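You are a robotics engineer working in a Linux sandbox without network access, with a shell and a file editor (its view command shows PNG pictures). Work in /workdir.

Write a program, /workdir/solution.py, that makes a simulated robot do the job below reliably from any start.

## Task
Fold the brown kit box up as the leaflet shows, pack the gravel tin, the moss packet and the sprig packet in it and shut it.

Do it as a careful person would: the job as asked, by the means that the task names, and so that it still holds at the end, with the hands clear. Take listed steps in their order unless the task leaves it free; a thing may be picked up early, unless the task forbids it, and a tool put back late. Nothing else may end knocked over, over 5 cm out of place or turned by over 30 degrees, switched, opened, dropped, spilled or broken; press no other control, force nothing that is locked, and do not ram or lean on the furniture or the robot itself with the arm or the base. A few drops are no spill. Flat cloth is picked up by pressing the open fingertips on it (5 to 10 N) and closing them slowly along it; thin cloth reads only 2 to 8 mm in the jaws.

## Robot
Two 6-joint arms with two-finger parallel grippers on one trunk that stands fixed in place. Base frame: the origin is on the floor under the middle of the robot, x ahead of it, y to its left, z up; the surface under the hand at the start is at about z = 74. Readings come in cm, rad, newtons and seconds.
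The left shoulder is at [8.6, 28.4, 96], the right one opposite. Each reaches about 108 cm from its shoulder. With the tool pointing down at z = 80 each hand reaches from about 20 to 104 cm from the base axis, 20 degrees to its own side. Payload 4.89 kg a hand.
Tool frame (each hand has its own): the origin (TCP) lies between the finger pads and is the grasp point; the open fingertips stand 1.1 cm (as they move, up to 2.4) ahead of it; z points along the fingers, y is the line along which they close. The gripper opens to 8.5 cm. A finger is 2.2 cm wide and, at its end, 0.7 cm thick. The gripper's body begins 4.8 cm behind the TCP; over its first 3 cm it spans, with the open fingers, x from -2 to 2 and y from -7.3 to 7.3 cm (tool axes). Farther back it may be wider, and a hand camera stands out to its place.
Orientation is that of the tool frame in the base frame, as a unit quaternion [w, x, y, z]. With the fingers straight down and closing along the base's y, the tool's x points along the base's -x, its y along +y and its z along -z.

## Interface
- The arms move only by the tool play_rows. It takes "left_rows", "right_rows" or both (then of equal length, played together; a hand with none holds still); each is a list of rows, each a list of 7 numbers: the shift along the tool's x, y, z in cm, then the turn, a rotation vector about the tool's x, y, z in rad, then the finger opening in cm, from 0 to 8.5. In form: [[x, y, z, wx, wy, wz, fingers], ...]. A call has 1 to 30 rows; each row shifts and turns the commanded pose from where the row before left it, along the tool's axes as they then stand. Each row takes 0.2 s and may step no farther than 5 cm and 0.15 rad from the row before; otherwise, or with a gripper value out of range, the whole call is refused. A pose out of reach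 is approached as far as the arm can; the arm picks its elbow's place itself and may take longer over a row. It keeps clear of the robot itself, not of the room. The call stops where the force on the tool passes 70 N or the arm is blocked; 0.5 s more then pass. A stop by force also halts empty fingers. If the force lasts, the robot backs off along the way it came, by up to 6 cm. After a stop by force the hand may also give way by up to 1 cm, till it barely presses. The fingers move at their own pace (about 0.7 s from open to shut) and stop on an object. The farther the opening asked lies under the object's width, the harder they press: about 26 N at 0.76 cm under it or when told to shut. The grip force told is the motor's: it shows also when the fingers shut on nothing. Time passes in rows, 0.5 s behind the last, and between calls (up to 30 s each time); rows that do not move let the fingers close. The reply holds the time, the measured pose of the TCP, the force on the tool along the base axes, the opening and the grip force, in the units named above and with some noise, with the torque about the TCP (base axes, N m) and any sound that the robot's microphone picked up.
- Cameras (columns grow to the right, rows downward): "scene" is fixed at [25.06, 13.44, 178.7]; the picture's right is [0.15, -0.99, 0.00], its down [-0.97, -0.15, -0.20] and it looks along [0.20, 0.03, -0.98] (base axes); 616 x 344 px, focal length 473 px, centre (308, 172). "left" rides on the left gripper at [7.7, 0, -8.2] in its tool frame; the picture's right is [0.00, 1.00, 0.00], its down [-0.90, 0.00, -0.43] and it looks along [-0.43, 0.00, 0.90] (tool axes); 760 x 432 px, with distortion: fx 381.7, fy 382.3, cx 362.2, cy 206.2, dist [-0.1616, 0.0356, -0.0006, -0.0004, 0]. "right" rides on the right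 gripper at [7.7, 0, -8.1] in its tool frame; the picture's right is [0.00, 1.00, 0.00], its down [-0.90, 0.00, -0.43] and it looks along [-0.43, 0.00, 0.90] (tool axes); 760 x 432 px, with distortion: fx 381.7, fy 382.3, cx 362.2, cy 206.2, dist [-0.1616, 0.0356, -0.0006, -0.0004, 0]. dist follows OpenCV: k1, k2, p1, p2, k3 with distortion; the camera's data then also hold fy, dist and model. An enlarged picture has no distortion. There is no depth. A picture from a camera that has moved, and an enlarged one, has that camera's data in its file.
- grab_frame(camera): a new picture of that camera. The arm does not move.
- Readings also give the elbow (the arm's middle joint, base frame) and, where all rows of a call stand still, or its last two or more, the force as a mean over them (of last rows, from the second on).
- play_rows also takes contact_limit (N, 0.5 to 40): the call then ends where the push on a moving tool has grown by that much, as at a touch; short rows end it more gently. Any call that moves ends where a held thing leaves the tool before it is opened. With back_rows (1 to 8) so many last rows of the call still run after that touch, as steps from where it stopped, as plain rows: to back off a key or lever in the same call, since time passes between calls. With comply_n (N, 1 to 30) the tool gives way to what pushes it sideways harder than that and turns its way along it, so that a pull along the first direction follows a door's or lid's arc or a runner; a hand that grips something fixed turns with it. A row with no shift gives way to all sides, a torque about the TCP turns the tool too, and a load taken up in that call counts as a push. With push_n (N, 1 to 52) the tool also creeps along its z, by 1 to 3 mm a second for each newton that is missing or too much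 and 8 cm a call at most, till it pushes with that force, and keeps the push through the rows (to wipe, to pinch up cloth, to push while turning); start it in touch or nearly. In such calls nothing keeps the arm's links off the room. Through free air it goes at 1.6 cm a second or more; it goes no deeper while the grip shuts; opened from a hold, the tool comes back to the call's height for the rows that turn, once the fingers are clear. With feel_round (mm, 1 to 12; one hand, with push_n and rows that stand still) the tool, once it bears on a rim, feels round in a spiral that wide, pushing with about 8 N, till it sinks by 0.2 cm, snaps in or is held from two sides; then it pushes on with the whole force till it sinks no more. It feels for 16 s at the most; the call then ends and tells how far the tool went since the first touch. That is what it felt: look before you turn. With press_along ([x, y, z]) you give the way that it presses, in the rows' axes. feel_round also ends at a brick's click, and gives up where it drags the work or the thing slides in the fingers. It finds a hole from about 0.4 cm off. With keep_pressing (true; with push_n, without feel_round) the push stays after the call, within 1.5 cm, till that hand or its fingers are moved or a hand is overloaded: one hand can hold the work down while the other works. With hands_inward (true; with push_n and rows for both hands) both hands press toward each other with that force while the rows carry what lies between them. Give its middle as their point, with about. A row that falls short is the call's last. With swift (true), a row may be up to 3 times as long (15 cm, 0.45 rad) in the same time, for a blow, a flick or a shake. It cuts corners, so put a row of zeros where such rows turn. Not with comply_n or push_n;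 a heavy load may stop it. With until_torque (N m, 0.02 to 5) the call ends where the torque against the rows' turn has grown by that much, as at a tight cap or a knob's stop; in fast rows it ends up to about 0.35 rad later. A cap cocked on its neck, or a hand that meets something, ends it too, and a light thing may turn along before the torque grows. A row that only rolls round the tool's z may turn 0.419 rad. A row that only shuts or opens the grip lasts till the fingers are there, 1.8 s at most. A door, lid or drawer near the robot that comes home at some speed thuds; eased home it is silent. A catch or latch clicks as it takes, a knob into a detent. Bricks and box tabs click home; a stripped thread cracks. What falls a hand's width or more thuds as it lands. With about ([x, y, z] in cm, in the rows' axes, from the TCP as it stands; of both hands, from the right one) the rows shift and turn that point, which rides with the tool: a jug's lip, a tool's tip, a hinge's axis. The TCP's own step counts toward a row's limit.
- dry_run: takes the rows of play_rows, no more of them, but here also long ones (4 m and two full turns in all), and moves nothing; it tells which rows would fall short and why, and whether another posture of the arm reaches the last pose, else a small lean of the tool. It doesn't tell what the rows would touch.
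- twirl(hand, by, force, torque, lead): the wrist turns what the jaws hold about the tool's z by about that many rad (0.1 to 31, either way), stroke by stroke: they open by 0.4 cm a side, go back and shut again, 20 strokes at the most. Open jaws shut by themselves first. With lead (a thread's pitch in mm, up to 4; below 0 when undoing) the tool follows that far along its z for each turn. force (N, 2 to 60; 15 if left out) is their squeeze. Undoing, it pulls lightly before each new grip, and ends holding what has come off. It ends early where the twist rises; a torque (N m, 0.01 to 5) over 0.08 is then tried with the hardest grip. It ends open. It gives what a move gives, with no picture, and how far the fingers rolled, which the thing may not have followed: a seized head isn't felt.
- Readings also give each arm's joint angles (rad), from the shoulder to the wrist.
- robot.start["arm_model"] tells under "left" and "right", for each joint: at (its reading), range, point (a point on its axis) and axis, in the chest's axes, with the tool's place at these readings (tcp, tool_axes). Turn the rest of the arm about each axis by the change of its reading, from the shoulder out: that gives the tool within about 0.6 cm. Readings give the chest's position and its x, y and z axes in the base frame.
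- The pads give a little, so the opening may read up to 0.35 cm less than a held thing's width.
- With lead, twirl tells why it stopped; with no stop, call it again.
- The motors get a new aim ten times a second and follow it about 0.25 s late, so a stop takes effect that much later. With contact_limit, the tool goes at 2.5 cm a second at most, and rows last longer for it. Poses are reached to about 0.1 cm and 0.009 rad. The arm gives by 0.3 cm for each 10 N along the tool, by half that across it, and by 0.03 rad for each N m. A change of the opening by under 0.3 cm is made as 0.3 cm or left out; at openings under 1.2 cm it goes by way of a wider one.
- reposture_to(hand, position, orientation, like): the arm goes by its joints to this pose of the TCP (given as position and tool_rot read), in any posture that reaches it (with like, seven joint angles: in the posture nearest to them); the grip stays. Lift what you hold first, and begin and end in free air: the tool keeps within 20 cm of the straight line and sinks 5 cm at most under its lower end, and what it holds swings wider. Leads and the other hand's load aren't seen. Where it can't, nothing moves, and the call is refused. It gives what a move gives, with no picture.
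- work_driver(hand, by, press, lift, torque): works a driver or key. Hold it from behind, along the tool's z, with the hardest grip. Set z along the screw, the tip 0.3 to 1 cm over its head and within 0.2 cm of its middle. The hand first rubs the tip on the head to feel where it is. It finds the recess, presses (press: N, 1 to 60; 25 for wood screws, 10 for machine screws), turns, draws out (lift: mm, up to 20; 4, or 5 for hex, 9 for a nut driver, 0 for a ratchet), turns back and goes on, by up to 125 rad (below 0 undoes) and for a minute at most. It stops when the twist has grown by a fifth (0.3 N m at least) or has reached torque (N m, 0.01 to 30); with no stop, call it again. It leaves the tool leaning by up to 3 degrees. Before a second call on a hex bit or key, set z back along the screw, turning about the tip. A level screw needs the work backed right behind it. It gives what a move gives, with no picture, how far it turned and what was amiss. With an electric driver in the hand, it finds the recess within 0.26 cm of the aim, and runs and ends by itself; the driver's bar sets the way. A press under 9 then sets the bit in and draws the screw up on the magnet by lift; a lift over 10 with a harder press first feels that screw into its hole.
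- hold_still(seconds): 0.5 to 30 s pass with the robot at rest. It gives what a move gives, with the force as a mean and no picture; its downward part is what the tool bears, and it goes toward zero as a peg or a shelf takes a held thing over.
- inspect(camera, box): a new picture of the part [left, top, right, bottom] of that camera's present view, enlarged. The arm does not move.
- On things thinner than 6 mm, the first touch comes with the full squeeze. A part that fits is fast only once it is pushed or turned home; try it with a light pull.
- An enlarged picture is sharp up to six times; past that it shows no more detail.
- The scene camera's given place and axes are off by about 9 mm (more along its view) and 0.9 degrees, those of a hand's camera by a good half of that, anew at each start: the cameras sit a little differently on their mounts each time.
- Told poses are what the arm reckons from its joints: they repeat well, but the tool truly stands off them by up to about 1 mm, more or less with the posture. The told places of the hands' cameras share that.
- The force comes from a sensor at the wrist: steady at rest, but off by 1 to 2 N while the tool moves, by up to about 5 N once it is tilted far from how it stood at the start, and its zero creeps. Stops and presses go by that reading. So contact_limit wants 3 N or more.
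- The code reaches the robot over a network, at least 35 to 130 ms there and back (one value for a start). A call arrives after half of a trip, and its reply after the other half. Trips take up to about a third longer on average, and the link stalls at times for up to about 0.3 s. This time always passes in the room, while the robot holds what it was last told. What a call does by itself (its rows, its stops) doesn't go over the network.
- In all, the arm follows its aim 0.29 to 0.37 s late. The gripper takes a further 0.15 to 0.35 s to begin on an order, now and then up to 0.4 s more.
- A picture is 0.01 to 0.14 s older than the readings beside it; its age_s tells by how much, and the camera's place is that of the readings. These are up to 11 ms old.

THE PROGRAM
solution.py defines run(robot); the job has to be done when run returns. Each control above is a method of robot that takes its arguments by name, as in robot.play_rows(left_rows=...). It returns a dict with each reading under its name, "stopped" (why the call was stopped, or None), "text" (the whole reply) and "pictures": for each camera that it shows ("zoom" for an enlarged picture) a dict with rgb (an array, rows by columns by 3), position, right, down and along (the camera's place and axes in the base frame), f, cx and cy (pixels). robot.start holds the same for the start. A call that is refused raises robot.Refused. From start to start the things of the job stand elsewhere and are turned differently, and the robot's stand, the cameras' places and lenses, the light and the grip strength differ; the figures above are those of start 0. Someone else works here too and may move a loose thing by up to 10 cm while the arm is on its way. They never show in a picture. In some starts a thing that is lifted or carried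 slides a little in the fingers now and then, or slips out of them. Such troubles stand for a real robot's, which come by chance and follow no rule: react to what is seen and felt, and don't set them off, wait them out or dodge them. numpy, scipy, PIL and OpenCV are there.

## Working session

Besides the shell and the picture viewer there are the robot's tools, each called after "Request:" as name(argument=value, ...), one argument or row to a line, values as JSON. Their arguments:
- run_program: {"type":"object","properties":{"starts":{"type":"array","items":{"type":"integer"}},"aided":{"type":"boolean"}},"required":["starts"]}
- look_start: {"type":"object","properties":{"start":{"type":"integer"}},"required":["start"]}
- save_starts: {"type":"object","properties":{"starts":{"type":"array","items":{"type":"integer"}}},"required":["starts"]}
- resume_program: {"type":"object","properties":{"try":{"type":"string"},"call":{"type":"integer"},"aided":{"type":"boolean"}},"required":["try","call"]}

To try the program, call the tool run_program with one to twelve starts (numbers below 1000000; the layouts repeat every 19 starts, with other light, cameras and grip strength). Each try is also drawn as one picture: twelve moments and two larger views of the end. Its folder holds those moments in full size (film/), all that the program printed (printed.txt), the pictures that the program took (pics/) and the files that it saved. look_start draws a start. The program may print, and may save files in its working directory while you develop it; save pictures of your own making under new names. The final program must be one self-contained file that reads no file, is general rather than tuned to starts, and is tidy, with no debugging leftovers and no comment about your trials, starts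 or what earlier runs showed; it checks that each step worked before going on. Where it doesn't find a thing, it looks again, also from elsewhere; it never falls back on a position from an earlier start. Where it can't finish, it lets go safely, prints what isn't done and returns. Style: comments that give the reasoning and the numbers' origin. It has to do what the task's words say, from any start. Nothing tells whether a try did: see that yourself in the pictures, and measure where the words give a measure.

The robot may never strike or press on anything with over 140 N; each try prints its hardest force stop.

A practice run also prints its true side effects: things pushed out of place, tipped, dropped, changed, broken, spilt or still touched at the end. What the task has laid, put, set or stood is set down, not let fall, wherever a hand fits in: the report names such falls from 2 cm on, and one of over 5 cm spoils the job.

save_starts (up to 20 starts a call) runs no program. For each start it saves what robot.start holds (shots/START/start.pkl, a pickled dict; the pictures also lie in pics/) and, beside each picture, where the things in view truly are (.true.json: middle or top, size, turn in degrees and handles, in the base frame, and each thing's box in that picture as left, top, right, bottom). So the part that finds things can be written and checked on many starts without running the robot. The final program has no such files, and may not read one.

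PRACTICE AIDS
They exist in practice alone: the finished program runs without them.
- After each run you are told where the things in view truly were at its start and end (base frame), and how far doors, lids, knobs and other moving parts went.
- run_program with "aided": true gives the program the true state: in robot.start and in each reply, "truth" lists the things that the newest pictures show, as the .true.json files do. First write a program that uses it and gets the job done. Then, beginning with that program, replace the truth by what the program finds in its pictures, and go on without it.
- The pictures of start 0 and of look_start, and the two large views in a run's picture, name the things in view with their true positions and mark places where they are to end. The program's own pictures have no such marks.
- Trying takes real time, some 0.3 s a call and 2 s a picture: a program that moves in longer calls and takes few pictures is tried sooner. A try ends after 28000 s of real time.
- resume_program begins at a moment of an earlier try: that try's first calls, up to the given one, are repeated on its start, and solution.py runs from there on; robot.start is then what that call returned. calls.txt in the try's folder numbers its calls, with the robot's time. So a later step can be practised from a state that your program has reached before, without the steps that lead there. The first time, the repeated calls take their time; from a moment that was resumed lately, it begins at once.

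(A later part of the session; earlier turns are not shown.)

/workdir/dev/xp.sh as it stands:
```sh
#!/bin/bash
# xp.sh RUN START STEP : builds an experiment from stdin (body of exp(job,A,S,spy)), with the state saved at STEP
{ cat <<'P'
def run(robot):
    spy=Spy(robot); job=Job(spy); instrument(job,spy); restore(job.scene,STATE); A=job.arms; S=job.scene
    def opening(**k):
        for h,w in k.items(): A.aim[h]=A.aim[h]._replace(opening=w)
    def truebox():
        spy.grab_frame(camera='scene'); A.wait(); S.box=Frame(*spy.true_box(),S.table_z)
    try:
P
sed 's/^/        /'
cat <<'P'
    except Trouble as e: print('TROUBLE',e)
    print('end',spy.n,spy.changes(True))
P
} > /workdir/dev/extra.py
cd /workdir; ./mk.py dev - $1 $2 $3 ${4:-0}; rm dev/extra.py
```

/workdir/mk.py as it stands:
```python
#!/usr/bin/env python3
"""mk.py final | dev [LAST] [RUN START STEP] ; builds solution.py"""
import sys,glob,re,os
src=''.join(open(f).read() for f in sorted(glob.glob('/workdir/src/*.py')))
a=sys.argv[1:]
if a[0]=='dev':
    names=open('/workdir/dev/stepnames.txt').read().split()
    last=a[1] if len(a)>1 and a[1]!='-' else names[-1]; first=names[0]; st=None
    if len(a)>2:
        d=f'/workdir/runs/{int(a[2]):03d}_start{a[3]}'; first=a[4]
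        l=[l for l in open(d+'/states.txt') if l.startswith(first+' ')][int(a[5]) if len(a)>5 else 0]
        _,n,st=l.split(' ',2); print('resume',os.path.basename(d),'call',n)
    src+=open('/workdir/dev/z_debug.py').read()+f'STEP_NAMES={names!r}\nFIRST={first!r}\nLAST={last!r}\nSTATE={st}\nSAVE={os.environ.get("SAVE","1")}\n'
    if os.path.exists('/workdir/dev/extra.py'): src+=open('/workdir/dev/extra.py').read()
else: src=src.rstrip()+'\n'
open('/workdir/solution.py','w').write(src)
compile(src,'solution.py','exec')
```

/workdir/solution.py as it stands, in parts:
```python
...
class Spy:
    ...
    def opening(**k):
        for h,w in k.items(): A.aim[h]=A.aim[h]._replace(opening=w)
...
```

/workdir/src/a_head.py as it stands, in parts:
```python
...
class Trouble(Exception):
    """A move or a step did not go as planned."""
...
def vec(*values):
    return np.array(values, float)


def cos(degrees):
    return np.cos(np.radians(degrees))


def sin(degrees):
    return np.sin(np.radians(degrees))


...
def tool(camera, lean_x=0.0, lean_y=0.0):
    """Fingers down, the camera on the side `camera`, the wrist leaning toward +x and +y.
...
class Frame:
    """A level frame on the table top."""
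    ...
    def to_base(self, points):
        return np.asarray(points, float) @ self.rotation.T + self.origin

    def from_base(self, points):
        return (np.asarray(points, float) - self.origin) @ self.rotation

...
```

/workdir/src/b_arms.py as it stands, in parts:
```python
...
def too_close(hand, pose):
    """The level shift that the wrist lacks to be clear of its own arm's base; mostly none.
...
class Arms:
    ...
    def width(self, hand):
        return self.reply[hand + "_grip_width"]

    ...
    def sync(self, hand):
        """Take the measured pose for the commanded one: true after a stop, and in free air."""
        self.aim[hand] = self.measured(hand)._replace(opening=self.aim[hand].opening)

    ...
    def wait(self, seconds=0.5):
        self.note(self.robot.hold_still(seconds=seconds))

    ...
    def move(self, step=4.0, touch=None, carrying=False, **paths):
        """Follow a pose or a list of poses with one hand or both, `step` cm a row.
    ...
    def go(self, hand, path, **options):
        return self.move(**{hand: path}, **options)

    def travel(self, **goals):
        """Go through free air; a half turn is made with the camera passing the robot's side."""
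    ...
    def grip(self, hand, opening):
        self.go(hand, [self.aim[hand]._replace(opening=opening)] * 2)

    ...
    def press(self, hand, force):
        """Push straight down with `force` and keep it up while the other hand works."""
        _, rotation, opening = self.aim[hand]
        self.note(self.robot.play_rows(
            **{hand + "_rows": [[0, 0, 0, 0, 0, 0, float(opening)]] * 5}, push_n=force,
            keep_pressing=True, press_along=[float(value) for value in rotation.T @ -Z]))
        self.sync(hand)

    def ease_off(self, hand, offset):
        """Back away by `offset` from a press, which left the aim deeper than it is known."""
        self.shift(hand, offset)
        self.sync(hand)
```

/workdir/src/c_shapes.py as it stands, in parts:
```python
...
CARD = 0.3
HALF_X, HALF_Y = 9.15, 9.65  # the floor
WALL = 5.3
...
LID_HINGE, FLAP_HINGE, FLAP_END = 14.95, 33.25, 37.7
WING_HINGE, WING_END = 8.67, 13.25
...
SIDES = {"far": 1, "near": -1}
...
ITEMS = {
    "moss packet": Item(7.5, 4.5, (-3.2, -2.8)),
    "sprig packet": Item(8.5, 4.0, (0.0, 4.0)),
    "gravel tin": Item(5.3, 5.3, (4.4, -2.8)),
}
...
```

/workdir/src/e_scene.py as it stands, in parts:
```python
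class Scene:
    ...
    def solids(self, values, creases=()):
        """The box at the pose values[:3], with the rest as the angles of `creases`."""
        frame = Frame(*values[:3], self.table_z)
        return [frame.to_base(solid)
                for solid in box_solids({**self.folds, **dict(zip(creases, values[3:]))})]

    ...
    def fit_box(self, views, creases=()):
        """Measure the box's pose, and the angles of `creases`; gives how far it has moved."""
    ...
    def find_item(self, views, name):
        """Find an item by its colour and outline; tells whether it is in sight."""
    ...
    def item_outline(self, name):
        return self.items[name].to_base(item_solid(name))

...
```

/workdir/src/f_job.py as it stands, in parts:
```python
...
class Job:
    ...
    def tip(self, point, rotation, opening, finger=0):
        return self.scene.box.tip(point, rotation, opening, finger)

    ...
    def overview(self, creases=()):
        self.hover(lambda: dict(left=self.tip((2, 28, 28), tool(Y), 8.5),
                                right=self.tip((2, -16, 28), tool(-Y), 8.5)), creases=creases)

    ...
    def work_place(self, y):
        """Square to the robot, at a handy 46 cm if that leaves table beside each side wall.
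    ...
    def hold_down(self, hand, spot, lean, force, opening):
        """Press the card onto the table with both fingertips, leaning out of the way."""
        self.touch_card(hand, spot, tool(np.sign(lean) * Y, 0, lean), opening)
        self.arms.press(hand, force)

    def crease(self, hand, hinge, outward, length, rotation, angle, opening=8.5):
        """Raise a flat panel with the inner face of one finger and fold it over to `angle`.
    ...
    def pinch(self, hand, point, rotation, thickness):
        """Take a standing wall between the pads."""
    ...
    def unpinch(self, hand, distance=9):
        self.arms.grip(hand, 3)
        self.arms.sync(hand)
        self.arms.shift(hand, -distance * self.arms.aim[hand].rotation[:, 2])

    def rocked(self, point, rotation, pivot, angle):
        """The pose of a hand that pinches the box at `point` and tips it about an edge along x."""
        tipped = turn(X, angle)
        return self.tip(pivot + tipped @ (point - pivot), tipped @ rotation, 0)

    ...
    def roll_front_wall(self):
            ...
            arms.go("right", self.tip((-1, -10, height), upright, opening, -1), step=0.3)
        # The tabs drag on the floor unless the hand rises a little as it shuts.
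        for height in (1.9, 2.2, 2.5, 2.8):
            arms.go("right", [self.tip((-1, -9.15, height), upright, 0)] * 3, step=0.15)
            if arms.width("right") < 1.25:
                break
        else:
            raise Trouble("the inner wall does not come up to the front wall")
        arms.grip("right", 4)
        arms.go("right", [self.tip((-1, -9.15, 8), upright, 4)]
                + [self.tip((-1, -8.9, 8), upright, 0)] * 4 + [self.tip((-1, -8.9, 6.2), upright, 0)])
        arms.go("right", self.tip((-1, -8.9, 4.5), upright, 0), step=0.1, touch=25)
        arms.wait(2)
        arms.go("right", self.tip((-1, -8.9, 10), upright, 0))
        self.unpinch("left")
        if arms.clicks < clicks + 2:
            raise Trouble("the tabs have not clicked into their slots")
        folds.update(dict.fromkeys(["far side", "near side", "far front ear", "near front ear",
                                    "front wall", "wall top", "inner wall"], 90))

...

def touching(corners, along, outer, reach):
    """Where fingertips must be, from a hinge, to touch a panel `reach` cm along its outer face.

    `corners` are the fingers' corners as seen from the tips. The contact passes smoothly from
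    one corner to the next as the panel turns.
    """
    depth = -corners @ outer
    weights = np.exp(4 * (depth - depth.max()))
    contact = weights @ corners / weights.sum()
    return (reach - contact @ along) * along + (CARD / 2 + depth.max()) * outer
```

Request:
resume_program(
  try="060_start0",
  call=140,
  aided=true,
)

```text
start 0: the program ran to its end; ended at 310 s after 11 calls; force stops 0; side effects: refill is still touched; refill right side is still touched; picture: runs/061_start0/film.png
truly, at the start (base frame, cm): brown kit box middle [42.5, 22.5, 74.1], turned -8.0 degrees; gravel tin middle [48.6, -15.0, 75.0], turned -128.0 degrees; brown kit box inside top [42.5, 22.7, 74.3], turned -8.0 degrees; moss packet middle [36.6, -18.9, 75.0], turned 28.0 degrees; sprig packet middle [67.0, -2.5, 75.0], turned -123.0 degrees; leaflet middle [77.9, 28.3, 87.3], turned -91.0 degrees; brown kit box right lid wing middle [56.8, 45.1, 74.1], turned to 0.0 degrees (shut 90.0, open 0.0); brown kit box right back ear middle [56.0, 32.9, 74.1], turned to 0.0 degrees (shut 90.0, open 0.0); brown kit box lid middle [46.0, 46.4, 74.1], turned to 0.0 degrees (shut 90.0, open 0.0); brown kit box back wall middle [44.3, 34.7, 74.1], turned to -0.0 degrees (shut 90.0, open 0.0); brown kit box right side middle [54.2, 20.8, 74.1], turned to 0.0 degrees (shut 90.0, open 0.0); brown kit box lid flap middle [47.7, 57.6, 74.1], turned to 0.0 degrees (shut 90.0, open 0.0); brown kit box right front ear middle [52.4, 8.6, 74.1], turned to -0.0 degrees (shut 90.0, open 0.0); brown kit box left lid wing middle [35.4, 48.3, 74.1], turned to 0.0 degrees (shut 90.0, open 0.0); brown kit box left back ear middle [32.6, 36.4, 74.1], turned to 0.0 degrees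 (shut 90.0, open 0.0); brown kit box inner wall middle [39.8, 4.4, 74.1], turned to -0.0 degrees (shut 90.0, open 0.0)
truly, at the end (base frame, cm): brown kit box middle [46.9, 22.2, 74.1], turned -2.0 degrees; brown kit box inside top [46.9, 22.4, 74.3], turned -2.0 degrees; moss packet middle [36.6, -18.9, 75.0], turned 28.0 degrees; sprig packet middle [67.0, -2.5, 75.0], turned -123.0 degrees; brown kit box inner wall middle [46.5, 13.3, 77.0], turned to 103.1 degrees (shut 90.0, open 0.0); brown kit box front wall middle [46.5, 12.6, 76.8], turned to 89.7 degrees (shut 90.0, open 0.0); brown kit box wall top middle [46.5, 12.9, 79.5], turned to 75.9 degrees (shut 90.0, open 0.0); brown kit box right side middle [56.0, 21.9, 76.8], turned to 90.2 degrees (shut 90.0, open 0.0); brown kit box left front ear middle [40.2, 13.1, 76.9], turned to 89.6 degrees (shut 90.0, open 0.0); brown kit box right back ear middle [53.5, 31.9, 76.8], turned to 78.8 degrees (shut 90.0, open 0.0); brown kit box right front ear middle [52.7, 12.7, 76.8], turned to 89.6 degrees (shut 90.0, open 0.0); brown kit box left side middle [37.6, 22.6, 76.8], turned to 88.5 degrees (shut 90.0, open 0.0); brown kit box back wall middle [47.3, 34.5, 74.2], turned to 0.1 degrees (shut 90.0, open 0.0); brown kit box left back ear middle [40.9, 32.4, 76.9], turned to 77.4 degrees (shut 90.0, open 0.0); leaflet middle [77.9, 28.3, 87.3], turned -91.0 degrees; brown kit box right lid wing middle [58.6, 46.3, 74.2], turned to 0.1 degrees (shut 90.0, open 0.0)
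truly, parts that move: brown kit box right lid wing turns from 90 (shut) to 0 (open) degrees: 0 at the start, 0 to 0.1 on the way, 0.1 at the end; brown kit box right back ear turns from 90 (shut) to 0 (open) degrees: 0 at the start, -0.1 to 135.1 on the way, 78.8 at the end; brown kit box lid turns from 90 (shut) to 0 (open) degrees: 0 at the start, -0.3 to 0 on the way, -0.1 at the end; brown kit box back wall turns from 90 (shut) to 0 (open) degrees: -0 at the start, -0 to 7.4 on the way, 0.1 at the end; brown kit box right side turns from 90 (shut) to 0 (open) degrees: 0 at the start, 0 to 133 on the way, 90.2 at the end; brown kit box lid flap turns from 90 (shut) to 0 (open) degrees: 0 at the start, 0 to 0.1 on the way, 0.1 at the end; brown kit box right front ear turns from 90 (shut) to 0 (open) degrees: -0 at the start, -0 to 134.2 on the way, 89.6 at the end; brown kit box left lid wing turns from 90 (shut) to 0 (open) degrees: 0 at the start, 0 to 0.1 on the way, 0 at the end
end 11  NS=88 FS=90 NFE=90 FFE=90 NBE=77 FBE=79 FW=90 WT=76 IW=103
```

```bash
cd /workdir; cut -c1-190 runs/061_start0/log.txt
```

```text
   1   290 hold NS=88 FS=91 NFE=90 FFE=90 NBE=77 FBE=79 FW=90 WT=71 IW=109 tilt1
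   2   292 play r[-1.13 -9.27  1.77] w0.97 F[-7 -9  5] off[ 0.26  0.03 -0.5 ]
   3   293 play r[-1.13 -9.27  1.77] w0.97 F[ -8 -10  12] off[ 0.26  0.03 -0.5 ]
   4   295 play r[-1.12 -9.26  1.77] w0.97 F[ -9 -12  19] off[ 0.26  0.03 -0.5 ]
   5   296 play r[-1.11 -9.25  1.75] w0.97 F[-10 -13  25] off[ 0.26  0.03 -0.5 ]
   6   297 play r[-1.04 -9.26  1.56] w0.97 F[ -8 -13  26] WT=72 IW=108 off[ 0.26  0.03 -0.5 ]
   7   299 play r[-0.95 -9.25  1.28] w0.97 F[ -7 -13  26] off[ 0.26  0.03 -0.5 ]
   8   300 play r[-0.9  -9.27  1.02] w0.97 F[ -6 -13  27] WT=74 IW=106 off[ 0.28  0.03 -0.5 ]
   9   303 hold WT=77 IW=104 off[ 0.28  0.05 -0.5 ]
  10   305 play r[-0.92 -9.    0.09] w4.16 F[-1 -1  4] off[ 0.28  0.05 -0.5 ]
  11   310 hold off[ 0.28  0.03 -0.5 ]
```

```bash
cd /workdir; dev/xp.sh 60 0 roll_front_wall <<'E'
opening(left=0,right=0); A.wait(); R=tool(-X)
for k in range(2):
    A.grip('right',1.6); A.sync('right')
    A.go('right',job.tip((-1,-9.35,3.4),R,1.6),step=0.5)
    A.go('right',[job.tip((-1,-9.35,3.4),R,0)]*3)
    for z in (2,1.3,0.6,0,-0.4):
        A.go('right',job.tip((-1,-9.55,z),R,0),step=0.15)
    A.wait(3); A.go('right',job.tip((-1,-9.35,0.6),R,0))
A.grip('right',4); A.sync('right'); A.wait(5)
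E
```

```text
resume 060_start0 call 119
```

Request:
resume_program(
  try="060_start0",
  call=140,
  aided=true,
)

```text
start 0: the program ran to its end; ended at 335 s after 23 calls; force stops 0; side effects: refill right side is still touched; picture: runs/062_start0/film.png
truly, at the start (base frame, cm): brown kit box middle [42.5, 22.5, 74.1], turned -8.0 degrees; gravel tin middle [48.6, -15.0, 75.0], turned -128.0 degrees; brown kit box inside top [42.5, 22.7, 74.3], turned -8.0 degrees; moss packet middle [36.6, -18.9, 75.0], turned 28.0 degrees; sprig packet middle [67.0, -2.5, 75.0], turned -123.0 degrees; leaflet middle [77.9, 28.3, 87.3], turned -91.0 degrees; brown kit box right lid wing middle [56.8, 45.1, 74.1], turned to 0.0 degrees (shut 90.0, open 0.0); brown kit box right back ear middle [56.0, 32.9, 74.1], turned to 0.0 degrees (shut 90.0, open 0.0); brown kit box lid middle [46.0, 46.4, 74.1], turned to 0.0 degrees (shut 90.0, open 0.0); brown kit box back wall middle [44.3, 34.7, 74.1], turned to -0.0 degrees (shut 90.0, open 0.0); brown kit box right side middle [54.2, 20.8, 74.1], turned to 0.0 degrees (shut 90.0, open 0.0); brown kit box lid flap middle [47.7, 57.6, 74.1], turned to 0.0 degrees (shut 90.0, open 0.0); brown kit box right front ear middle [52.4, 8.6, 74.1], turned to -0.0 degrees (shut 90.0, open 0.0); brown kit box left lid wing middle [35.4, 48.3, 74.1], turned to 0.0 degrees (shut 90.0, open 0.0); brown kit box left back ear middle [32.6, 36.4, 74.1], turned to 0.0 degrees (shut 90.0, open 0.0); brown kit box inner wall middle [39.8, 4.4, 74.1], turned to -0.0 degrees (shut 90.0, open 0.0)
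truly, at the end (base frame, cm): brown kit box middle [46.8, 22.1, 74.1], turned -2.0 degrees; brown kit box inside top [46.8, 22.3, 74.3], turned -2.0 degrees; moss packet middle [36.6, -18.9, 75.0], turned 28.0 degrees; sprig packet middle [67.0, -2.5, 75.0], turned -123.0 degrees; brown kit box front wall middle [46.4, 12.5, 76.8], turned to 89.6 degrees (shut 90.0, open 0.0); brown kit box inner wall middle [46.4, 13.2, 77.0], turned to 101.2 degrees (shut 90.0, open 0.0); brown kit box wall top middle [46.4, 12.8, 79.5], turned to 77.9 degrees (shut 90.0, open 0.0); brown kit box right side middle [55.9, 21.8, 76.8], turned to 90.0 degrees (shut 90.0, open 0.0); brown kit box left front ear middle [40.1, 13.0, 76.9], turned to 89.6 degrees (shut 90.0, open 0.0); brown kit box right back ear middle [53.4, 31.8, 76.8], turned to 78.8 degrees (shut 90.0, open 0.0); brown kit box right front ear middle [52.6, 12.6, 76.8], turned to 89.6 degrees (shut 90.0, open 0.0); brown kit box left side middle [37.6, 22.5, 76.8], turned to 88.7 degrees (shut 90.0, open 0.0); brown kit box back wall middle [47.2, 34.5, 74.1], turned to 0.1 degrees (shut 90.0, open 0.0); brown kit box left back ear middle [40.8, 32.3, 76.9], turned to 77.3 degrees (shut 90.0, open 0.0); brown kit box right lid wing middle [58.4, 46.2, 74.2], turned to 0.1 degrees (shut 90.0, open 0.0); leaflet middle [77.9, 28.3, 87.3], turned -91.0 degrees
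truly, parts that move: brown kit box right lid wing turns from 90 (shut) to 0 (open) degrees: 0 at the start, 0 to 0.1 on the way, 0.1 at the end; brown kit box right back ear turns from 90 (shut) to 0 (open) degrees: 0 at the start, 0 to 78.8 on the way, 78.8 at the end; brown kit box lid turns from 90 (shut) to 0 (open) degrees: 0 at the start, 0 to 0 on the way, 0 at the end; brown kit box back wall turns from 90 (shut) to 0 (open) degrees: -0 at the start, -0 to 0.3 on the way, 0.1 at the end; brown kit box right side turns from 90 (shut) to 0 (open) degrees: 0 at the start, 0 to 90.7 on the way, 90 at the end; brown kit box lid flap turns from 90 (shut) to 0 (open) degrees: 0 at the start, 0 to 0 on the way, 0 at the end; brown kit box right front ear turns from 90 (shut) to 0 (open) degrees: -0 at the start, -0 to 90 on the way, 89.6 at the end; brown kit box left lid wing turns from 90 (shut) to 0 (open) degrees: 0 at the start, 0 to 0 on the way, 0 at the end
end 23  NS=89 FS=90 NFE=90 FFE=90 NBE=77 FBE=79 FW=90 WT=78 IW=101
```

```bash
cd /workdir; cut -c1-190 runs/062_start0/log.txt
```

```text
   1   290 hold NS=88 FS=91 NFE=90 FFE=90 NBE=77 FBE=79 FW=90 WT=71 IW=109 tilt1
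   2   292 play r[-1.24 -9.41  1.93] w1.63 F[0 0 0] IW=108
   3   293 play r[-0.95 -9.23  3.46] w1.63 F[-1 -1  0]
   4   295 play r[-0.96 -9.35  3.48] w0.97 F[-1 -4  0] IW=109
   5   298 play r[-0.95 -9.33  3.45] w0.97 F[-6 -6 30] WT=73 IW=107
   6   299 play r[-0.85 -9.34  2.86] w0.97 F[-4 -6 33] WT=80 IW=101 heard: click, click
   7   301 play r[-0.78 -9.36  2.15] w0.97 F[-4 -7 33]
   8   302 play r[-0.76 -9.38  1.62] w0.97 F[-2 -6 33]
   9   304 play r[-0.72 -9.4   1.22] w0.97 F[-2 -6 33]
  10   307 hold
  11   308 play r[-0.72 -9.4   1.21] w0.97 F[ 3 -7 13]
  12   310 play r[-0.74 -9.41  1.25] w1.63 F[0 0 0] WT=79
  13   312 play r[-1.16 -9.08  2.88] w1.63 F[-1  0  0]
  14   314 play r[-1.17 -9.35  2.88] w0.97 F[-2 -5  1] IW=102
  15   317 play r[-1.17 -9.33  2.87] w0.97 F[-6 -6 31]
  16   318 play r[-1.08 -9.36  2.2 ] w0.97 F[-3 -7 33]
  17   320 play r[-1.01 -9.37  1.52] w0.97 F[-1 -9 33]
  18   321 play r[-1.02 -9.36  0.93] w0.97 F[-1 -8 33]
  19   323 play r[-0.99 -9.37  0.52] w0.97 F[-1 -9 33]
  20   326 hold
  21   327 play r[-0.99 -9.36  0.52] w0.97 F[ 4 -7 11]
  22   329 play r[-1.01 -9.37  0.73] w4.05 F[ 0 -1  0]
  23   335 hold
```

```bash
cd /workdir
python3 - <<'E'
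p='src/f_job.py'; s=open(p).read()
a=s.index('''        arms.grip("right", 4)
        arms.go("right", [self.tip((-1, -9.15, 8), upright, 4)]'''); b=s.index('        folds.update(dict.fromkeys(["far side"')
s=s[:a]+'''        # The pads, sliding down the pinched wall at about 33 N, draw the tabs into the slots.
        for _ in range(4):
            arms.grip("right", 1.6)
            arms.go("right", [self.tip((-1, -9.35, 3.4), upright, 1.6)]
                    + [self.tip((-1, -9.35, 3.4), upright, 0)] * 4, step=0.5)
            arms.go("right", self.tip((-1, -9.5, 0.4), upright, 0), step=0.15)
            arms.go("right", self.tip((-1, -9.35, 1.5), upright, 0))
            if arms.clicks >= clicks + 2:
                break
        arms.grip("right", 4)
        arms.go("right", [self.tip((-1, -9.15, 8), upright, 4)]
                + [self.tip((-1, -8.9, 8), upright, 0)] * 4 + [self.tip((-1, -8.9, 6.2), upright, 0)])
        arms.go("right", self.tip((-1, -8.9, 4.5), upright, 0), step=0.1, touch=25)
        arms.wait(2)
        arms.go("right", self.tip((-1, -8.9, 10), upright, 0))
        self.unpinch("left")
        if arms.clicks < clicks + 2:
            raise Trouble("the tabs have not clicked into their slots")
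'''+s[b:]
a=s.index('\n\ndef touching(')
s=s[:a]+'''
    def is_packed(self, name):
        outline = self.scene.box.from_base(self.scene.item_outline(name))
        return np.abs(outline[:, :2]).max() < HALF_Y

    def look_for(self, name):
        """Look where the item was seen last; then from higher up, and then all over the table."""
        scene, table = self.scene, Frame(0, 0, 0, self.scene.table_z)
        places = [(45, 0, 40), (45, -25, 40), (65, -25, 40), (65, 0, 40), (45, 22, 40)]
        if name in scene.items:
            x, y = scene.items[name].x, scene.items[name].y
            places = [(x, y, 14), (x - 4, y, 28)] + places
        for place in places:
            pose = table.tip(place, tool(-X), 8.5)
            self.arms.travel(right=pose._replace(position=pose.position + too_close("right", pose)))
            views = self.views("right")
            seen = [other for other in ITEMS if scene.find_item(views, other)]
            if name in seen:
                if np.hypot(scene.items[name].x - place[0], scene.items[name].y - place[1]) < 3:
                    return
                places.insert(places.index(place) + 1, (scene.items[name].x, scene.items[name].y, 14))
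        raise Trouble(f"the {name} is nowhere to be seen")

    def best_grip(self, name):
        """The fingers' clearance, frame and opening for the freest grip across an item."""
        scene, item, (length, width, _) = self.scene, self.scene.items[name], ITEMS[name]
        others = [cv2.convexHull(np.float32(solid[:, :2])) for solid in (
            [scene.item_outline(other) for other in scene.items if other != name]
            + scene.solids((scene.box.x, scene.box.y, scene.box.yaw)))]
        grips = []
        for yaw in (0, 30, -30, 60, -60, 90) if length == width else [item.yaw]:
            for opening in (width + 2.5, width + 1.3):
                frame = Frame(item.x, item.y, yaw, scene.table_z)
                fingers = frame.to_base([(x, sign * (opening / 2 + y), 0) for x in (-1.1, 0, 1.1)
                                         for y in (0, 1.25) for sign in (1, -1)])
                clearance = min(-cv2.pointPolygonTest(other, point[:2], True)
                                for other in others for point in fingers)
                grips.append((min(clearance, 0.5), frame, opening))
        return max(grips, key=lambda grip: grip[0])

    def pack_item(self, name):
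        arms, (_, width, spot) = self.arms, ITEMS[name]
        _, frame, opening = self.best_grip(name)
        # Close to the robot, the wrist leans away from its own arm.
        shift = too_close("right", frame.tip((0, 0, 0.9), tool(-X), opening)) @ frame.rotation
        rotation = tool(-X, *np.degrees(shift[:2] / 26))
        arms.travel(right=frame.tip((0, 0, 5), rotation, opening))
        if arms.go("right", frame.tip((0, 0, 0.9), rotation, opening), step=0.5, touch=5):
            raise Trouble(f"a finger has landed on something beside the {name}")
        held = width - 0.8  # gives the full squeeze
        arms.go("right", [frame.tip((0, 0, 0.9), rotation, held)] * 5)
        arms.go("right", frame.tip((0, 0, 8), rotation, held), step=2, carrying=True)
        if abs(arms.width("right") - width) > 0.45:
            raise Trouble(f"the {name} is not between the fingers")
        arms.go("right", self.tip((*spot, 8), rotation, held), step=3, carrying=True)
        arms.go("right", self.tip((*spot, 0.7 + CARD), rotation, held), step=0.4, touch=4,
                carrying=True)
        arms.grip("right", width + 1)
        arms.shift("right", 9 * Z)
        self.scene.items[name] = Frame(*self.scene.box.to_base((*spot, 0))[:2], self.scene.box.yaw,
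                                       self.scene.table_z)

    def pack(self):
        """The item with the most room for the fingers goes first."""
        scene = self.scene
        self.overview()
        self.arms.travel(left=self.tip((2, 34, 25), tool(Y), 8.5))
        for _ in range(8):
            waiting = [name for name in ITEMS if name not in scene.items or not self.is_packed(name)]
            if not waiting:
                return
            name = max(waiting, key=lambda n: self.best_grip(n)[0] if n in scene.items else -9)
            self.look_for(name)
            if not self.is_packed(name):
                self.pack_item(name)
                self.look_for(name)
        raise Trouble("the things do not stay in the box")

    def look_from_back(self, creases=()):
        self.arms.travel(left=self.tip((0, 42, 16), tool(Y), 8.5))
        self.scene.fit_box(self.views("left"), creases)

    def draw_tray_over(self):
        """To where the items lay, so that the left arm reaches round the lid."""
        arms, scene, point = self.arms, self.scene, (0, -9.32, 2.6)
        goal = self.work_place(-8)
        self.overview()
        self.pinch("right", vec(*point), tool(-X), 3 * CARD)
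        arms.go("right", goal.tip(point, tool(-X), 0), step=2)
        self.unpinch("right")
        scene.box = goal
        self.overview()

    def fold_wings_and_flap(self):
        """Step 8, with the lid laid on the table for it.

        The wings must stand square to pass inside the side walls. The flap is left at about 63
        degrees: it then springs against the front wall and keeps the lid shut.
        """
        folds = self.scene.folds
        self.arms.travel(left=self.tip((0, 46, 22), tool(Y), 8.5))
        self.hold_down("right", (0, 19.5), -25, 40, 5)
        folds.update({"back wall": 0, "lid": 0})
        self.look_from_back()
        jobs = [("flap", (0, FLAP_HINGE), Y, FLAP_END - FLAP_HINGE, tool(-X), 110, 3)]
        jobs += [(f"{side} wing", (sx * WING_HINGE, 28), sx * X, WING_END - WING_HINGE, tool(Y),
                  160, 8.5) for side, sx in SIDES.items()]
        for name, hinge, outward, length, rotation, angle, opening in jobs:
            for _ in range(3):
                if folds.get(name, 0) > 45:
                    break
                self.crease("left", hinge, outward, length, rotation, angle, opening)
                folds[name] = 0.575 * angle
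                self.look_from_back([name])
            if folds[name] < 45:
                raise Trouble(f"the {name} does not stay up")
        self.arms.ease_off("right", 12 * Z)

    def shut(self):
        """Step 9."""
        arms, pusher = self.arms, tool(Y, 0, 45)
        back_hinge, lid_hinge = vec(0, HALF_Y, CARD / 2), vec(0, HALF_Y, CARD / 2 + WALL)
        self.overview(["back wall", "lid"])

        def tipped(angles):
            return [self.rocked(vec(0, -9.32, 2.4), tool(-X), vec(0, -9.8, 0), a) for a in angles]

        def under_end(angles):
            return [self.tip(back_hinge + 23.75 * vec(0, cos(a), sin(a)) + pusher @ (1.1, 0, 2.5),
                             pusher, 0) for a in angles]

        def behind(hinge, reach, angle):
            corners = np.outer((1.1, -1.1), pusher[:, 0])
            return self.tip(hinge + touching(corners, vec(0, cos(angle), sin(angle)),
                                             vec(0, sin(angle), -cos(angle)), reach), pusher, 0)

        def astride(gape, out, hinge_y):
            along, outer = vec(0, -cos(gape), sin(gape)), vec(0, sin(gape), cos(gape))
            reach = FLAP_HINGE - LID_HINGE + out - 7 * cos(22)
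            return self.tip(vec(0, hinge_y, lid_hinge[2]) + reach * along + CARD / 2 * outer,
                            tool(-X, 0, gape - 22), 7, 1)

        self.pinch("right", vec(0, -9.32, 2.4), tool(-X), 3 * CARD)
        arms.travel(left=self.tip((0, 40, 10), pusher, 0))
        arms.go("left", self.tip((0, 37, 2), pusher, 0))
        arms.go("right", tipped(range(2, 13, 2)), step=0.5)
        arms.go("left", under_end([9]), step=1)
        arms.move(left=under_end((10, 14, 18)), right=tipped((8, 4, 0)), step=1)
        arms.go("left", under_end(range(22, 47, 4))
                + [behind(back_hinge, 21, a) for a in range(50, 96, 5)], step=2)
        arms.go("left", [behind(lid_hinge, reach, 98) for reach in (14, 12, 10)], step=1.5)

        self.unpinch("right", 5)
        holder = tool(-Y, 0, -40)
        arms.go("right", [self.tip((0, -11, 8), holder, 0), self.tip((0, -8.5, 7), holder, 0)])
        arms.go("right", self.tip((0, -8.5, 5), holder, 0), step=0.15, touch=3)
        arms.press("right", 10)
        arms.go("left", [behind(lid_hinge, 10, a) for a in range(100, 141, 5)], step=1.5)
        arms.wait(3)
        arms.ease_off("right", 0.6 * Z)
        arms.go("right", self.tip((0, -22, 14), holder, 0))
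        arms.go("left", [behind(lid_hinge, reach, a)
                         for a, reach in ((145, 9.3), (150, 8.6), (155, 8))], step=1.5)
        arms.wait(3)

        arms.go("right", [self.tip((0, -16, 22), tool(-X), 7), astride(40, 3, HALF_Y)])
        arms.go("right", [astride(gape, 3, HALF_Y) for gape in (35, 30, 24)], step=1.5)
        backstop = tool(Y, 0, 30)
        arms.go("left", [self.tip((0, 7, 14), pusher, 0)]
                + [self.tip(point, backstop, 8.5) for point in ((0, 16, 12), (0, 14, 1))])
        arms.go("left", self.tip((0, 11.15, 1), backstop, 8.5), step=1)
        arms.go("right", [astride(24, out, 10.35) for out in (1.5, 0.5, -0.5)]
                + [astride(gape, -0.5, 10.35) for gape in (20, 16, 13, 10)], step=0.5)
        arms.go("right", [astride(gape, 2.5, 10.65) for gape in (10, 6, 3, 0, -1)], step=0.5)
        arms.wait(3)
        arms.shift("right", 10 * Z)
        arms.go("left", [self.tip((0, 15, 3), backstop, 8.5), self.tip((0, 30, 20), backstop, 8.5)])
        self.scene.folds.update({"back wall": 88, "lid": 92, "flap": 88})
        self.overview(["back wall", "lid"])
'''+s[a:]
open(p,'w').write(s)
E
echo "survey square_up calibrate raise_sides fold_front_ears fold_back_ears roll_front_wall raise_back_wall pack draw_tray_over fold_wings_and_flap shut" > dev/stepnames.txt
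./mk.py dev - 60 0 roll_front_wall
```

```text
resume 060_start0 call 119
```

Request:
resume_program(
  try="060_start0",
  call=119,
  aided=true,
)

```text
start 0: the program ran to its end; ended at 657 s after 200 calls; force stops 0; side effects: none; picture: runs/063_start0/film.png
truly, at the start (base frame, cm): brown kit box middle [42.5, 22.5, 74.1], turned -8.0 degrees; gravel tin middle [48.6, -15.0, 75.0], turned -128.0 degrees; brown kit box inside top [42.5, 22.7, 74.3], turned -8.0 degrees; moss packet middle [36.6, -18.9, 75.0], turned 28.0 degrees; sprig packet middle [67.0, -2.5, 75.0], turned -123.0 degrees; leaflet middle [77.9, 28.3, 87.3], turned -91.0 degrees; brown kit box right lid wing middle [56.8, 45.1, 74.1], turned to 0.0 degrees (shut 90.0, open 0.0); brown kit box right back ear middle [56.0, 32.9, 74.1], turned to 0.0 degrees (shut 90.0, open 0.0); brown kit box lid middle [46.0, 46.4, 74.1], turned to 0.0 degrees (shut 90.0, open 0.0); brown kit box back wall middle [44.3, 34.7, 74.1], turned to -0.0 degrees (shut 90.0, open 0.0); brown kit box right side middle [54.2, 20.8, 74.1], turned to 0.0 degrees (shut 90.0, open 0.0); brown kit box lid flap middle [47.7, 57.6, 74.1], turned to 0.0 degrees (shut 90.0, open 0.0); brown kit box right front ear middle [52.4, 8.6, 74.1], turned to -0.0 degrees (shut 90.0, open 0.0); brown kit box left lid wing middle [35.4, 48.3, 74.1], turned to 0.0 degrees (shut 90.0, open 0.0); brown kit box left back ear middle [32.6, 36.4, 74.1], turned to 0.0 degrees (shut 90.0, open 0.0); brown kit box inner wall middle [39.8, 4.4, 74.1], turned to -0.0 degrees (shut 90.0, open 0.0)
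truly, at the end (base frame, cm): brown kit box middle [47.8, -13.2, 74.1], turned -1.0 degrees; gravel tin middle [52.0, -15.7, 75.3], turned -129.0 degrees; brown kit box inside top [47.8, -13.0, 74.3], turned -1.0 degrees; moss packet middle [44.3, -15.6, 75.3], turned -1.0 degrees; sprig packet middle [47.7, -9.1, 75.3], turned -175.0 degrees; brown kit box lid flap middle [47.9, -2.9, 94.8], turned to 61.2 degrees (shut 90.0, open 0.0); brown kit box lid middle [47.9, 0.3, 84.9], turned to 79.0 degrees (shut 90.0, open 0.0); brown kit box wall top middle [47.7, -22.5, 79.6], turned to 71.5 degrees (shut 90.0, open 0.0); brown kit box right lid wing middle [56.5, -1.9, 85.0], turned to 91.6 degrees (shut 90.0, open 0.0); brown kit box left lid wing middle [39.2, -1.7, 85.0], turned to 91.2 degrees (shut 90.0, open 0.0); brown kit box inner wall middle [47.7, -22.1, 77.1], turned to 107.3 degrees (shut 90.0, open 0.0); brown kit box front wall middle [47.7, -22.8, 76.8], turned to 89.8 degrees (shut 90.0, open 0.0); brown kit box right side middle [57.0, -13.2, 76.8], turned to 88.2 degrees (shut 90.0, open 0.0); brown kit box back wall middle [47.9, -1.0, 75.0], turned to 18.5 degrees (shut 90.0, open 0.0); brown kit box left side middle [38.5, -13.1, 76.8], turned to 88.2 degrees (shut 90.0, open 0.0); brown kit box right back ear middle [54.2, -4.6, 76.9], turned to 103.6 degrees (shut 90.0, open 0.0)
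truly, parts that move: brown kit box right lid wing turns from 90 (shut) to 0 (open) degrees: 0 at the start, 0 to 155.8 on the way, 91.6 at the end; brown kit box right back ear turns from 90 (shut) to 0 (open) degrees: 0 at the start, -0.1 to 169.6 on the way, 103.6 at the end; brown kit box lid turns from 90 (shut) to 0 (open) degrees: 0 at the start, -2.9 to 127.2 on the way, 79 at the end; brown kit box back wall turns from 90 (shut) to 0 (open) degrees: -0 at the start, -0.2 to 39.1 on the way, 18.5 at the end; brown kit box right side turns from 90 (shut) to 0 (open) degrees: 0 at the start, 0 to 133 on the way, 88.2 at the end; brown kit box lid flap turns from 90 (shut) to 0 (open) degrees: 0 at the start, 0 to 105.2 on the way, 61.2 at the end; brown kit box right front ear turns from 90 (shut) to 0 (open) degrees: -0 at the start, -0 to 134.2 on the way, 89.9 at the end; brown kit box left lid wing turns from 90 (shut) to 0 (open) degrees: 0 at the start, 0 to 155.2 on the way, 91.2 at the end
end 200 calls 657 s sim, 274 s real  NS=88 FS=88 NFE=90 FFE=90 NBE=165 FBE=165 FW=90 WT=72 IW=107 BW=18 LID=79 NW=91 FWG=92 FL=61
```

```bash
cd /workdir; cut -c1-170 runs/063_start0/log.txt | sed -n '22,75p'
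```

```text
  21   289 play r[-1.04 -8.92  1.64] w2.07 F[0 3 0] IW=82
  22   291 play r[-1.02 -9.31  1.78] w0.92 F[-1 -3  0] FW=90 WT=70 IW=110
  23   292 play r[-1.05 -9.21  1.91] w1.63 F[-1  0  0]
  24   296 play r[-0.99 -9.32  3.44] w0.92 F[1 1 0]
  25   300 play r[-0.84 -9.34  1.98] w0.97 F[-2  0 33] WT=81 IW=100 heard: click, click
  26   301 play r[-0.84 -9.34  1.99] w0.97 F[3 2 9]
  27   304 play r[-0.86 -9.35  2.2 ] w4.05 F[0 0 0] WT=80
  28   306 play r[-1.06 -8.98  6.26] w0.00 F[ 0 -1  0]
  29   310 play r[-1.03 -8.92  5.64] w0.00 F[-4 -2 22] NFE=90
  30   312 hold WT=81 IW=98
  31   314 play r[-1.02 -9.   10.13] w0.00 F[-1  0  0]
  32   315 play l[9.14 2.07 1.72] w2.99 F[ 0  1 -1]
  33   316 play l[9.12 6.59 9.51] w2.99 F[ 0  1 -1]
== raise_back_wall call 33 NS=89 FS=90 NFE=90 FFE=90 NBE=77 FBE=79 FW=90 WT=81 IW=98
  34   320 play l[ 2.05 28.12 27.92] w8.51 F[0 0 0] r[  2.02 -15.99  28.22] w8.51 F[0 0 0]
  35   321 hold
   #2 fit_box [46.35 22.26 -2.02] z73.98 err [-0.18  0.2  -0.5 ] 
  38   323 play r[ -0.07 -42.06  22.19] w8.51 F[-1  0  0]
  39   326 play l[9.17 0.79 8.28] w3.04 F[ 0 -1  1]
  40   330 play l[9.14 7.2  1.9 ] w3.04 F[ 0 -1  1]
  41   332 play l[9.14 7.25 1.85] w0.32 F[ 0 -1  1]
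  42   336 play l[ 9.24 11.44  2.89] w0.32 F[-1 -3 12] FS=88 NBE=82 FBE=81 WT=75 IW=104 BW=30 LID=4 off[0.41 4.54 1.85] tilt34
  43   342 hold NBE=83 FBE=83 BW=35 LID=0 off[0.33 4.64 1.34] tilt35
  44   346 play l[9.16 7.29 1.86] w0.28 F[0 0 2] FS=90 NBE=77 FBE=79 BW=8 LID=-3 tilt2
  45   348 play l[9.17 7.24 1.81] w2.99 F[ 0 -1  1]
  46   349 play l[9.17 0.91 8.22] w2.99 F[ 0 -1  0]
  47   352 play l[ 1.97 28.13 28.01] w8.51 F[0 0 0] r[  1.93 -16.01  28.16] w8.51 F[-1 -1  0]
  48   353 hold
   #3 fit_box [46.15 22.38 -2.73] z73.98 err [-0.17  0.14 -0.44] back wall=8/8.8 lid=-2/-2.5 
== pack call 50 NS=88 FS=90 NFE=90 FFE=90 NBE=77 FBE=79 FW=90 WT=74 IW=104 BW=9 LID=-2
  51   354 play l[ 2.03 28.05 27.98] w8.51 F[0 0 0] r[  1.91 -16.02  28.26] w8.51 F[-1 -1  0]
  52   355 hold
   #4 fit_box [46.14 22.41 -2.75] z73.98 err [-0.17  0.17 -0.46] 
  55   356 play l[ 1.97 34.06 24.98] w8.51 F[0 0 1]
  56   359 play r[ -7.63 -42.    14.23] w8.51 F[-1  0  0]
  57   360 hold
   #5 find_item moss packet [ 36.58 -18.9   28.  ] err [-0.02  0.    0.  ] 
   #6 find_item sprig packet [66.8  -2.67 55.  ] err [-0.2  -0.17 -2.  ] 
   #7 find_item gravel tin [ 49.8 -14.8   0. ] err [  1.2   0.2 -52. ] 
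  59   362 play r[ -7.64 -41.74   5.28] w7.04 F[-1  0  0]
  60   364 play r[ -7.63 -41.77   1.13] w7.04 F[0 0 0]
  61   366 play r[ -7.6  -41.76   1.19] w4.39 F[-1 -1  0]
  62   368 play r[ -7.6  -41.78   8.3 ] w4.39 F[-1 -1 -1]
  63   371 play r[-3.26 -2.82  8.2 ] w4.39 F[ 0 -1  0]
  64   376 play r[-3.23 -2.85  1.48] w4.39 F[0 0 1] STOP touch
  65   377 play r[-3.23 -2.85  1.67] w5.52 F[0 0 0]
  66   378 play r[-3.27 -2.88 10.68] w5.52 F[0 0 0]
  67   380 play r[-3.25 -2.8  14.02] w8.51 F[ 0 -1  0]
  68   381 hold
   #8 find_item moss packet [42.93 19.7  -3.  ] err [0.13 0.   0.  ] 
   #9 find_item sprig packet [66.8  -2.67 55.  ] err [-0.2  -0.17 -2.  ] 
   #10 find_item gravel tin [ 49.8 -14.8   0. ] err [  1.2   0.2 -52. ] 
  70   384 play r[ 21.88 -24.02  14.  ] w8.51 F[0 0 0]
  71   384 hold
```

```bash
cd /workdir; cut -c1-150 runs/063_start0/log.txt | sed -n '76,$p' | grep -E '^(==|!!|   #)|STOP [^t]|off|[A-Z]=' | grep -v "find_item" | head -70; sed -n '/^def run/,$p' runs/042_start0/solution.py; cut -c1-170 runs/042_start0/printed.txt
```

```text
== draw_tray_over call 97 NS=88 FS=90 NFE=90 FFE=90 NBE=77 FBE=79 FW=90 WT=74 IW=104 BW=9 LID=-2
   #23 fit_box [46.15 22.41 -2.79] z73.98 err [-0.17  0.17 -0.5 ] 
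 104   444 play r[-0.11 -9.29  2.53] w0.97 F[-1 -1  2] IW=106 off[ 0.27  0.03 -0.11]
 105   448 play r[  3.05 -39.57   2.54] w0.92 F[-2 -1  2] off[  1.49 -30.37   2.48]
 106   450 play r[  3.06 -39.59   2.63] w3.04 F[ 0 -1  0] off[  1.51 -30.39   2.34]
 107   451 play r[  2.97 -39.6   11.62] w3.04 F[ 0 -1 -1] off[  1.51 -30.39   2.34]
   #24 fit_box [47.51 -7.82 -0.77] z73.98 err [-0.18  0.17 -0.16] 
== fold_wings_and_flap call 111 NS=88 FS=90 NFE=90 FFE=90 NBE=77 FBE=79 FW=90 WT=74 IW=105 BW=9 LID=-2
 114   464 play r[ 0.   19.5   1.53] w5.04 F[ 0 -1  0] BW=6
 115   466 play r[ 0.01 19.46  0.8 ] w5.04 F[ 1 -1  1] BW=0 LID=-0 STOP touch
   #25 fit_box [47.57 -7.89 -0.67] z73.98 err [-0.09  0.1  -0.17] 
 124   485 play l[ 0.04 33.48  4.28] w3.20 F[ 0 10 11] FL=64
 125   487 play l[-0.03 36.73  1.  ] w2.99 F[0 1 2] FL=22
 126   491 play l[ 0.02 30.89  3.49] w3.08 F[1 5 1] FL=105
 128   501 play l[ 0.   33.29  9.08] w2.99 F[0 1 0] FL=61
   #26 fit_box [47.65 -7.94 -0.46] z73.98 err [-0.02  0.05  0.21] flap=117/60.6 
 135   518 play l[ 6.22 28.08  4.48] w8.56 F[7 2 5] FWG=65
 136   520 play l[ 9.53 28.06  1.21] w8.51 F[0 1 0] FWG=30
 137   524 play l[ 1.38 28.04  2.4 ] w8.56 F[1 1 4] FWG=155
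 139   534 play l[ 5.9  28.08  9.35] w8.51 F[0 1 0] FWG=92
   #27 fit_box [47.65 -7.84 -0.59] z73.98 err [-0.09  0.12 -0.25] far wing=93/91.6 
 147   550 play l[-6.19 28.02  4.39] w8.56 F[-9  4 10] NW=64
 148   551 play l[-9.62 27.95  1.26] w8.51 F[1 1 0] NW=29
 149   556 play l[-1.32 27.95  2.38] w8.56 F[-1  1  5] NW=155
 151   566 play l[-6.03 27.96  9.36] w8.51 F[1 1 0] NW=91
   #28 fit_box [47.67 -7.85 -0.82] z73.98 err [-0.05  0.06 -0.27] near wing=92/91.2 
 155   569 play r[-0.17 19.52  5.7 ] w4.88 F[ 0 -1  0] STOP stopped in row 2 (right hand): the held thing left the tool; the comma
== shut call 156 NS=88 FS=89 NFE=90 FFE=90 NBE=77 FBE=78 FW=90 WT=74 IW=105 NW=91 FWG=92 FL=60
   #29 fit_box [47.61 -7.76 -1.04] z73.98 err [-0.11  0.16 -0.43] back wall=1/0.6 lid=-1/-0.7 
 163   584 play r[-0.05 -9.35  2.57] w0.97 F[-1  0  0] IW=106
 164   587 play l[-0.07 39.93  9.95] w0.00 F[ 0  2 -1] LID=-1
 168   593 play l[-0.08 31.18  4.88] w0.00 F[ 0  3 -2] r[-0.06 -9.33  2.5 ] w0.97 F[ 0 -1  0] LID=4
 169   597 play l[-0.16  8.59 20.2 ] w0.00 F[-1  3  1] LID=86
 170   599 play l[-0.17  9.15 14.57] w0.00 F[-1  5  3] NW=94 FWG=95
 171   601 play r[-0.06 -9.3   2.57] w3.04 F[ 0 -2  0] NW=96 FWG=96 off[ 0.24 -1.06 -0.07]
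 172   602 play r[-0.02 -9.33  7.61] w3.04 F[-1 -1  0] WT=73 NW=92 FWG=92 off[ 0.27 -2.33  0.48]
 173   605 play r[ 0.01 -8.55  6.97] w0.00 F[ 1 -1  0] LID=85 NW=91 off[ 0.26 -2.48  0.7 ]
 174   609 play r[ 0.06 -8.53  4.99] w0.00 F[ 1 -1  0] off[ 0.26 -2.48  0.7 ]
 175   610 play r[-0.01 -8.48  3.63] w0.00 F[ 0 -1  3] off[ 0.27 -2.73  0.48]
 176   613 play l[-0.27  1.76 12.1 ] w0.00 F[1 4 0] LID=103 NW=103 FWG=103 off[ 0.27 -2.76  0.48]
 177   616 hold off[ 0.27 -2.76  0.48]
 178   617 play r[ 0.02 -8.54  3.81] w0.00 F[ 1 -1  0] LID=104 off[ 0.26 -2.81  0.7 ]
 179   619 play r[  0.07 -22.07  13.99] w0.00 F[ 1 -1  0] NBE=161 FBE=161 BW=27 LID=106 off[ 0.25 -3.9   0.74]
 180   620 play l[-0.28  1.7   9.53] w0.00 F[0 2 1] NBE=167 FBE=167 BW=23 LID=119 NW=101 FWG=102 off[ 0.25 -3.9   0.74]
 181   624 hold off[ 0.25 -3.9   0.74]
 182   628 play r[-0.06 -4.93 16.17] w7.04 F[-1  0  0] off[ 0.25 -3.91  0.76]
 183   630 play r[-0.04 -7.28 11.84] w7.04 F[-1  0  1] NBE=170 FBE=169 LID=123 off[ 0.26 -3.91  0.74]
 184   632 play l[-0.21 13.95  0.87] w8.51 F[0 1 0] off[ 0.28 -3.9   0.94]
 185   633 play l[-0.18 11.17  0.81] w8.51 F[0 2 0] NW=100 off[ 0.26 -3.98  0.74]
 186   638 play r[ 0.03 -4.2   7.25] w7.20 F[-1 -3  7] FS=88 BW=30 LID=126 FWG=100 FL=95 off[ 0.23 -3.88  0.74]
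 187   640 play r[-0.04 -6.75  7.51] w7.13 F[0 1 2] BW=31 FL=82 off[ 0.13 -5.4   0.74] STOP stopped in row 7 (right hand): the held thing left the too
 188   643 play r[ 0.01 -6.79  5.25] w7.57 F[-6  2 29] BW=38 LID=127 NW=119 FWG=119 FL=95 off[ 0.15 -5.4   0.74]
 189   646 hold WT=72 IW=107 BW=39 NW=120 off[ 0.17 -5.44  0.43]
 190   647 play r[-0.02 -6.9  10.55] w6.97 F[ 0 -1  0] BW=25 LID=124 NW=100 FWG=100 FL=69 off[ 0.18 -5.42  0.49] STOP stopped in row 3 (right hand): t
 191   648 play r[ 0.01 -6.94 14.01] w6.92 F[ 0 -1  0] NBE=165 FBE=165 BW=24 LID=111 NW=99 FL=61 off[ 0.18 -5.42  0.49]
 192   650 play l[-0.15 29.89 19.84] w8.51 F[ 1  1 -1] off[ 0.17 -5.43  0.48]
 193   654 play l[ 1.87 27.82 27.91] w8.51 F[0 1 0] r[  1.95 -16.01  28.08] w8.51 F[0 0 0] LID=79 NW=91 FWG=92 off[ 0.16 -5.41  0.7 ]
 194   655 hold off[ 0.16 -5.41  0.7 ]
   #30 fit_box [ 47.7  -13.02  -0.73] z73.98 err [-0.06  0.14 -0.39] back wall=16/24.2 lid=81/79.0 
 197   656 play l[ 1.79 27.84 27.81] w8.51 F[0 1 0] r[  1.97 -16.01  28.09] w8.51 F[-1  0  0] BW=18
   #31 fit_box [ 47.73 -12.98  -0.74] z73.98 err [-0.06  0.18 -0.24] back wall=17/18.5 lid=81/79.0 
def run(robot):
    HIDE.update('LFE RFE WT'.split())
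    b=Bot(robot); B=fresh(b)
    up(b,'right',10); b.sync('right'); V=frame([0,0,-1],x=[-1,0,0])
    b.go(right=W(B,(0,-40,20),V,8.5))
    t=rad(45); R=frame([0,np.sin(t),-np.cos(t)],x=[0,1,0]); p=np.array([9.15,7.2,1.9])
    b.go(left=W(B,(9,5,14),R,3))
    pinch(b,B,'left',p,R)
    piv=np.array([0,9.65,0.15])
    tl=lambda a:W(B,piv+rotx(-a)@(p-piv)-[0,0,0.1],rotx(-a)@R,0)
    for a in range(15,91,15):
        b.go(left=[tl(a-k) for k in(10,5,0)],step=0.5); log(b,B,'left',f'a{a}'); print(b.last['left_moment'])
    b.pic('scene','s0'); b.wait(5)
    for a in range(60,-1,-30):
        b.go(left=[tl(a+k) for k in(25,20,15,10,5,0)],step=0.5); log(b,B,'left',f'a{a}')
    unpinch(b,'left'); B=fresh(b); log(b,B,'left',f'end')
pinch   [9.1  7.15 1.82] [ 0.5 -1.2  1. ] LS=90 RS=90 LBE=83 RBE=83 FW=90 IW=86 RW=1 | [42.1, 22.9, 74.1] -9 t0
0.32
a15     [9.09 7.68 2.46] [ 0.2 -1.   2.9] LS=90 RS=90 LBE=83 RBE=83 FW=90 IW=86 BW=14 LID=1 RW=1 | [42.2, 23.2, 76.6] -9 t14
[0.35, 0.07, 0.11]
a30     [9.13 8.35 2.96] [ 0.3 -1.   5.3] LS=89 RS=90 LBE=83 RBE=84 FW=90 IW=86 BW=26 LID=2 RW=1 | [42.4, 24.1, 78.9] -9 t28
[0.29, 0.12, 0.03]
a45     [9.14 9.15 3.09] [ 1.6 -1.1  2.4] LS=89 RS=90 LBE=86 RBE=86 FW=90 IW=86 BW=42 RW=1 | [42.7, 25.6, 80.7] -8 t43
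[0.25, 0.13, 0.02]
a60     [9.14 9.9  3.17] [-0.2 -1.9  5. ] LS=90 RS=90 LBE=87 RBE=87 FW=90 IW=86 BW=57 RW=1 | [43.0, 27.4, 82.3] -8 t57
[0.02, 0.07, -0.02]
a75     [ 9.12 10.65  3.03] [-0.5 -1.2  5.7] LS=90 RS=90 LBE=88 RBE=88 FW=90 IW=86 BW=73 RW=1 | [43.3, 29.7, 83.4] -8 t73
[-0.31, 0.06, -0.05]
a90     [ 9.09 11.36  2.7 ] [-2.   0.1  8.2] LS=90 RS=90 LBE=90 RBE=90 FW=90 IW=86 BW=88 RW=1 | [43.6, 32.2, 83.8] -8 t88
[-0.56, 0.06, -0.03]
a60     [9.14 9.99 3.17] [-0.8  1.1  4.3] LS=90 RS=90 LBE=87 RBE=88 FW=90 IW=86 BW=58 RW=1 | [43.0, 27.5, 82.3] -8 t58
a30     [9.12 8.49 2.81] [-0.3  0.1  1.4] LS=90 RS=90 LBE=85 RBE=85 FW=90 IW=86 BW=32 LID=-1 RW=1 | [42.4, 24.2, 78.6] -8 t28
a0      [9.16 7.26 1.83] [0.2 0.4 2.9] LS=90 RS=90 LBE=84 RBE=84 FW=90 IW=86 BW=30 LID=-1 RW=1 | [42.2, 23.1, 74.1] -9 t0
end     [9.14 0.76 8.21] [ 0.8 -0.5  0.3] LS=90 RS=90 LBE=84 RBE=84 FW=90 IW=86 BW=30 LID=-1 RW=1 | [42.2, 23.0, 74.1] -9 t0
```

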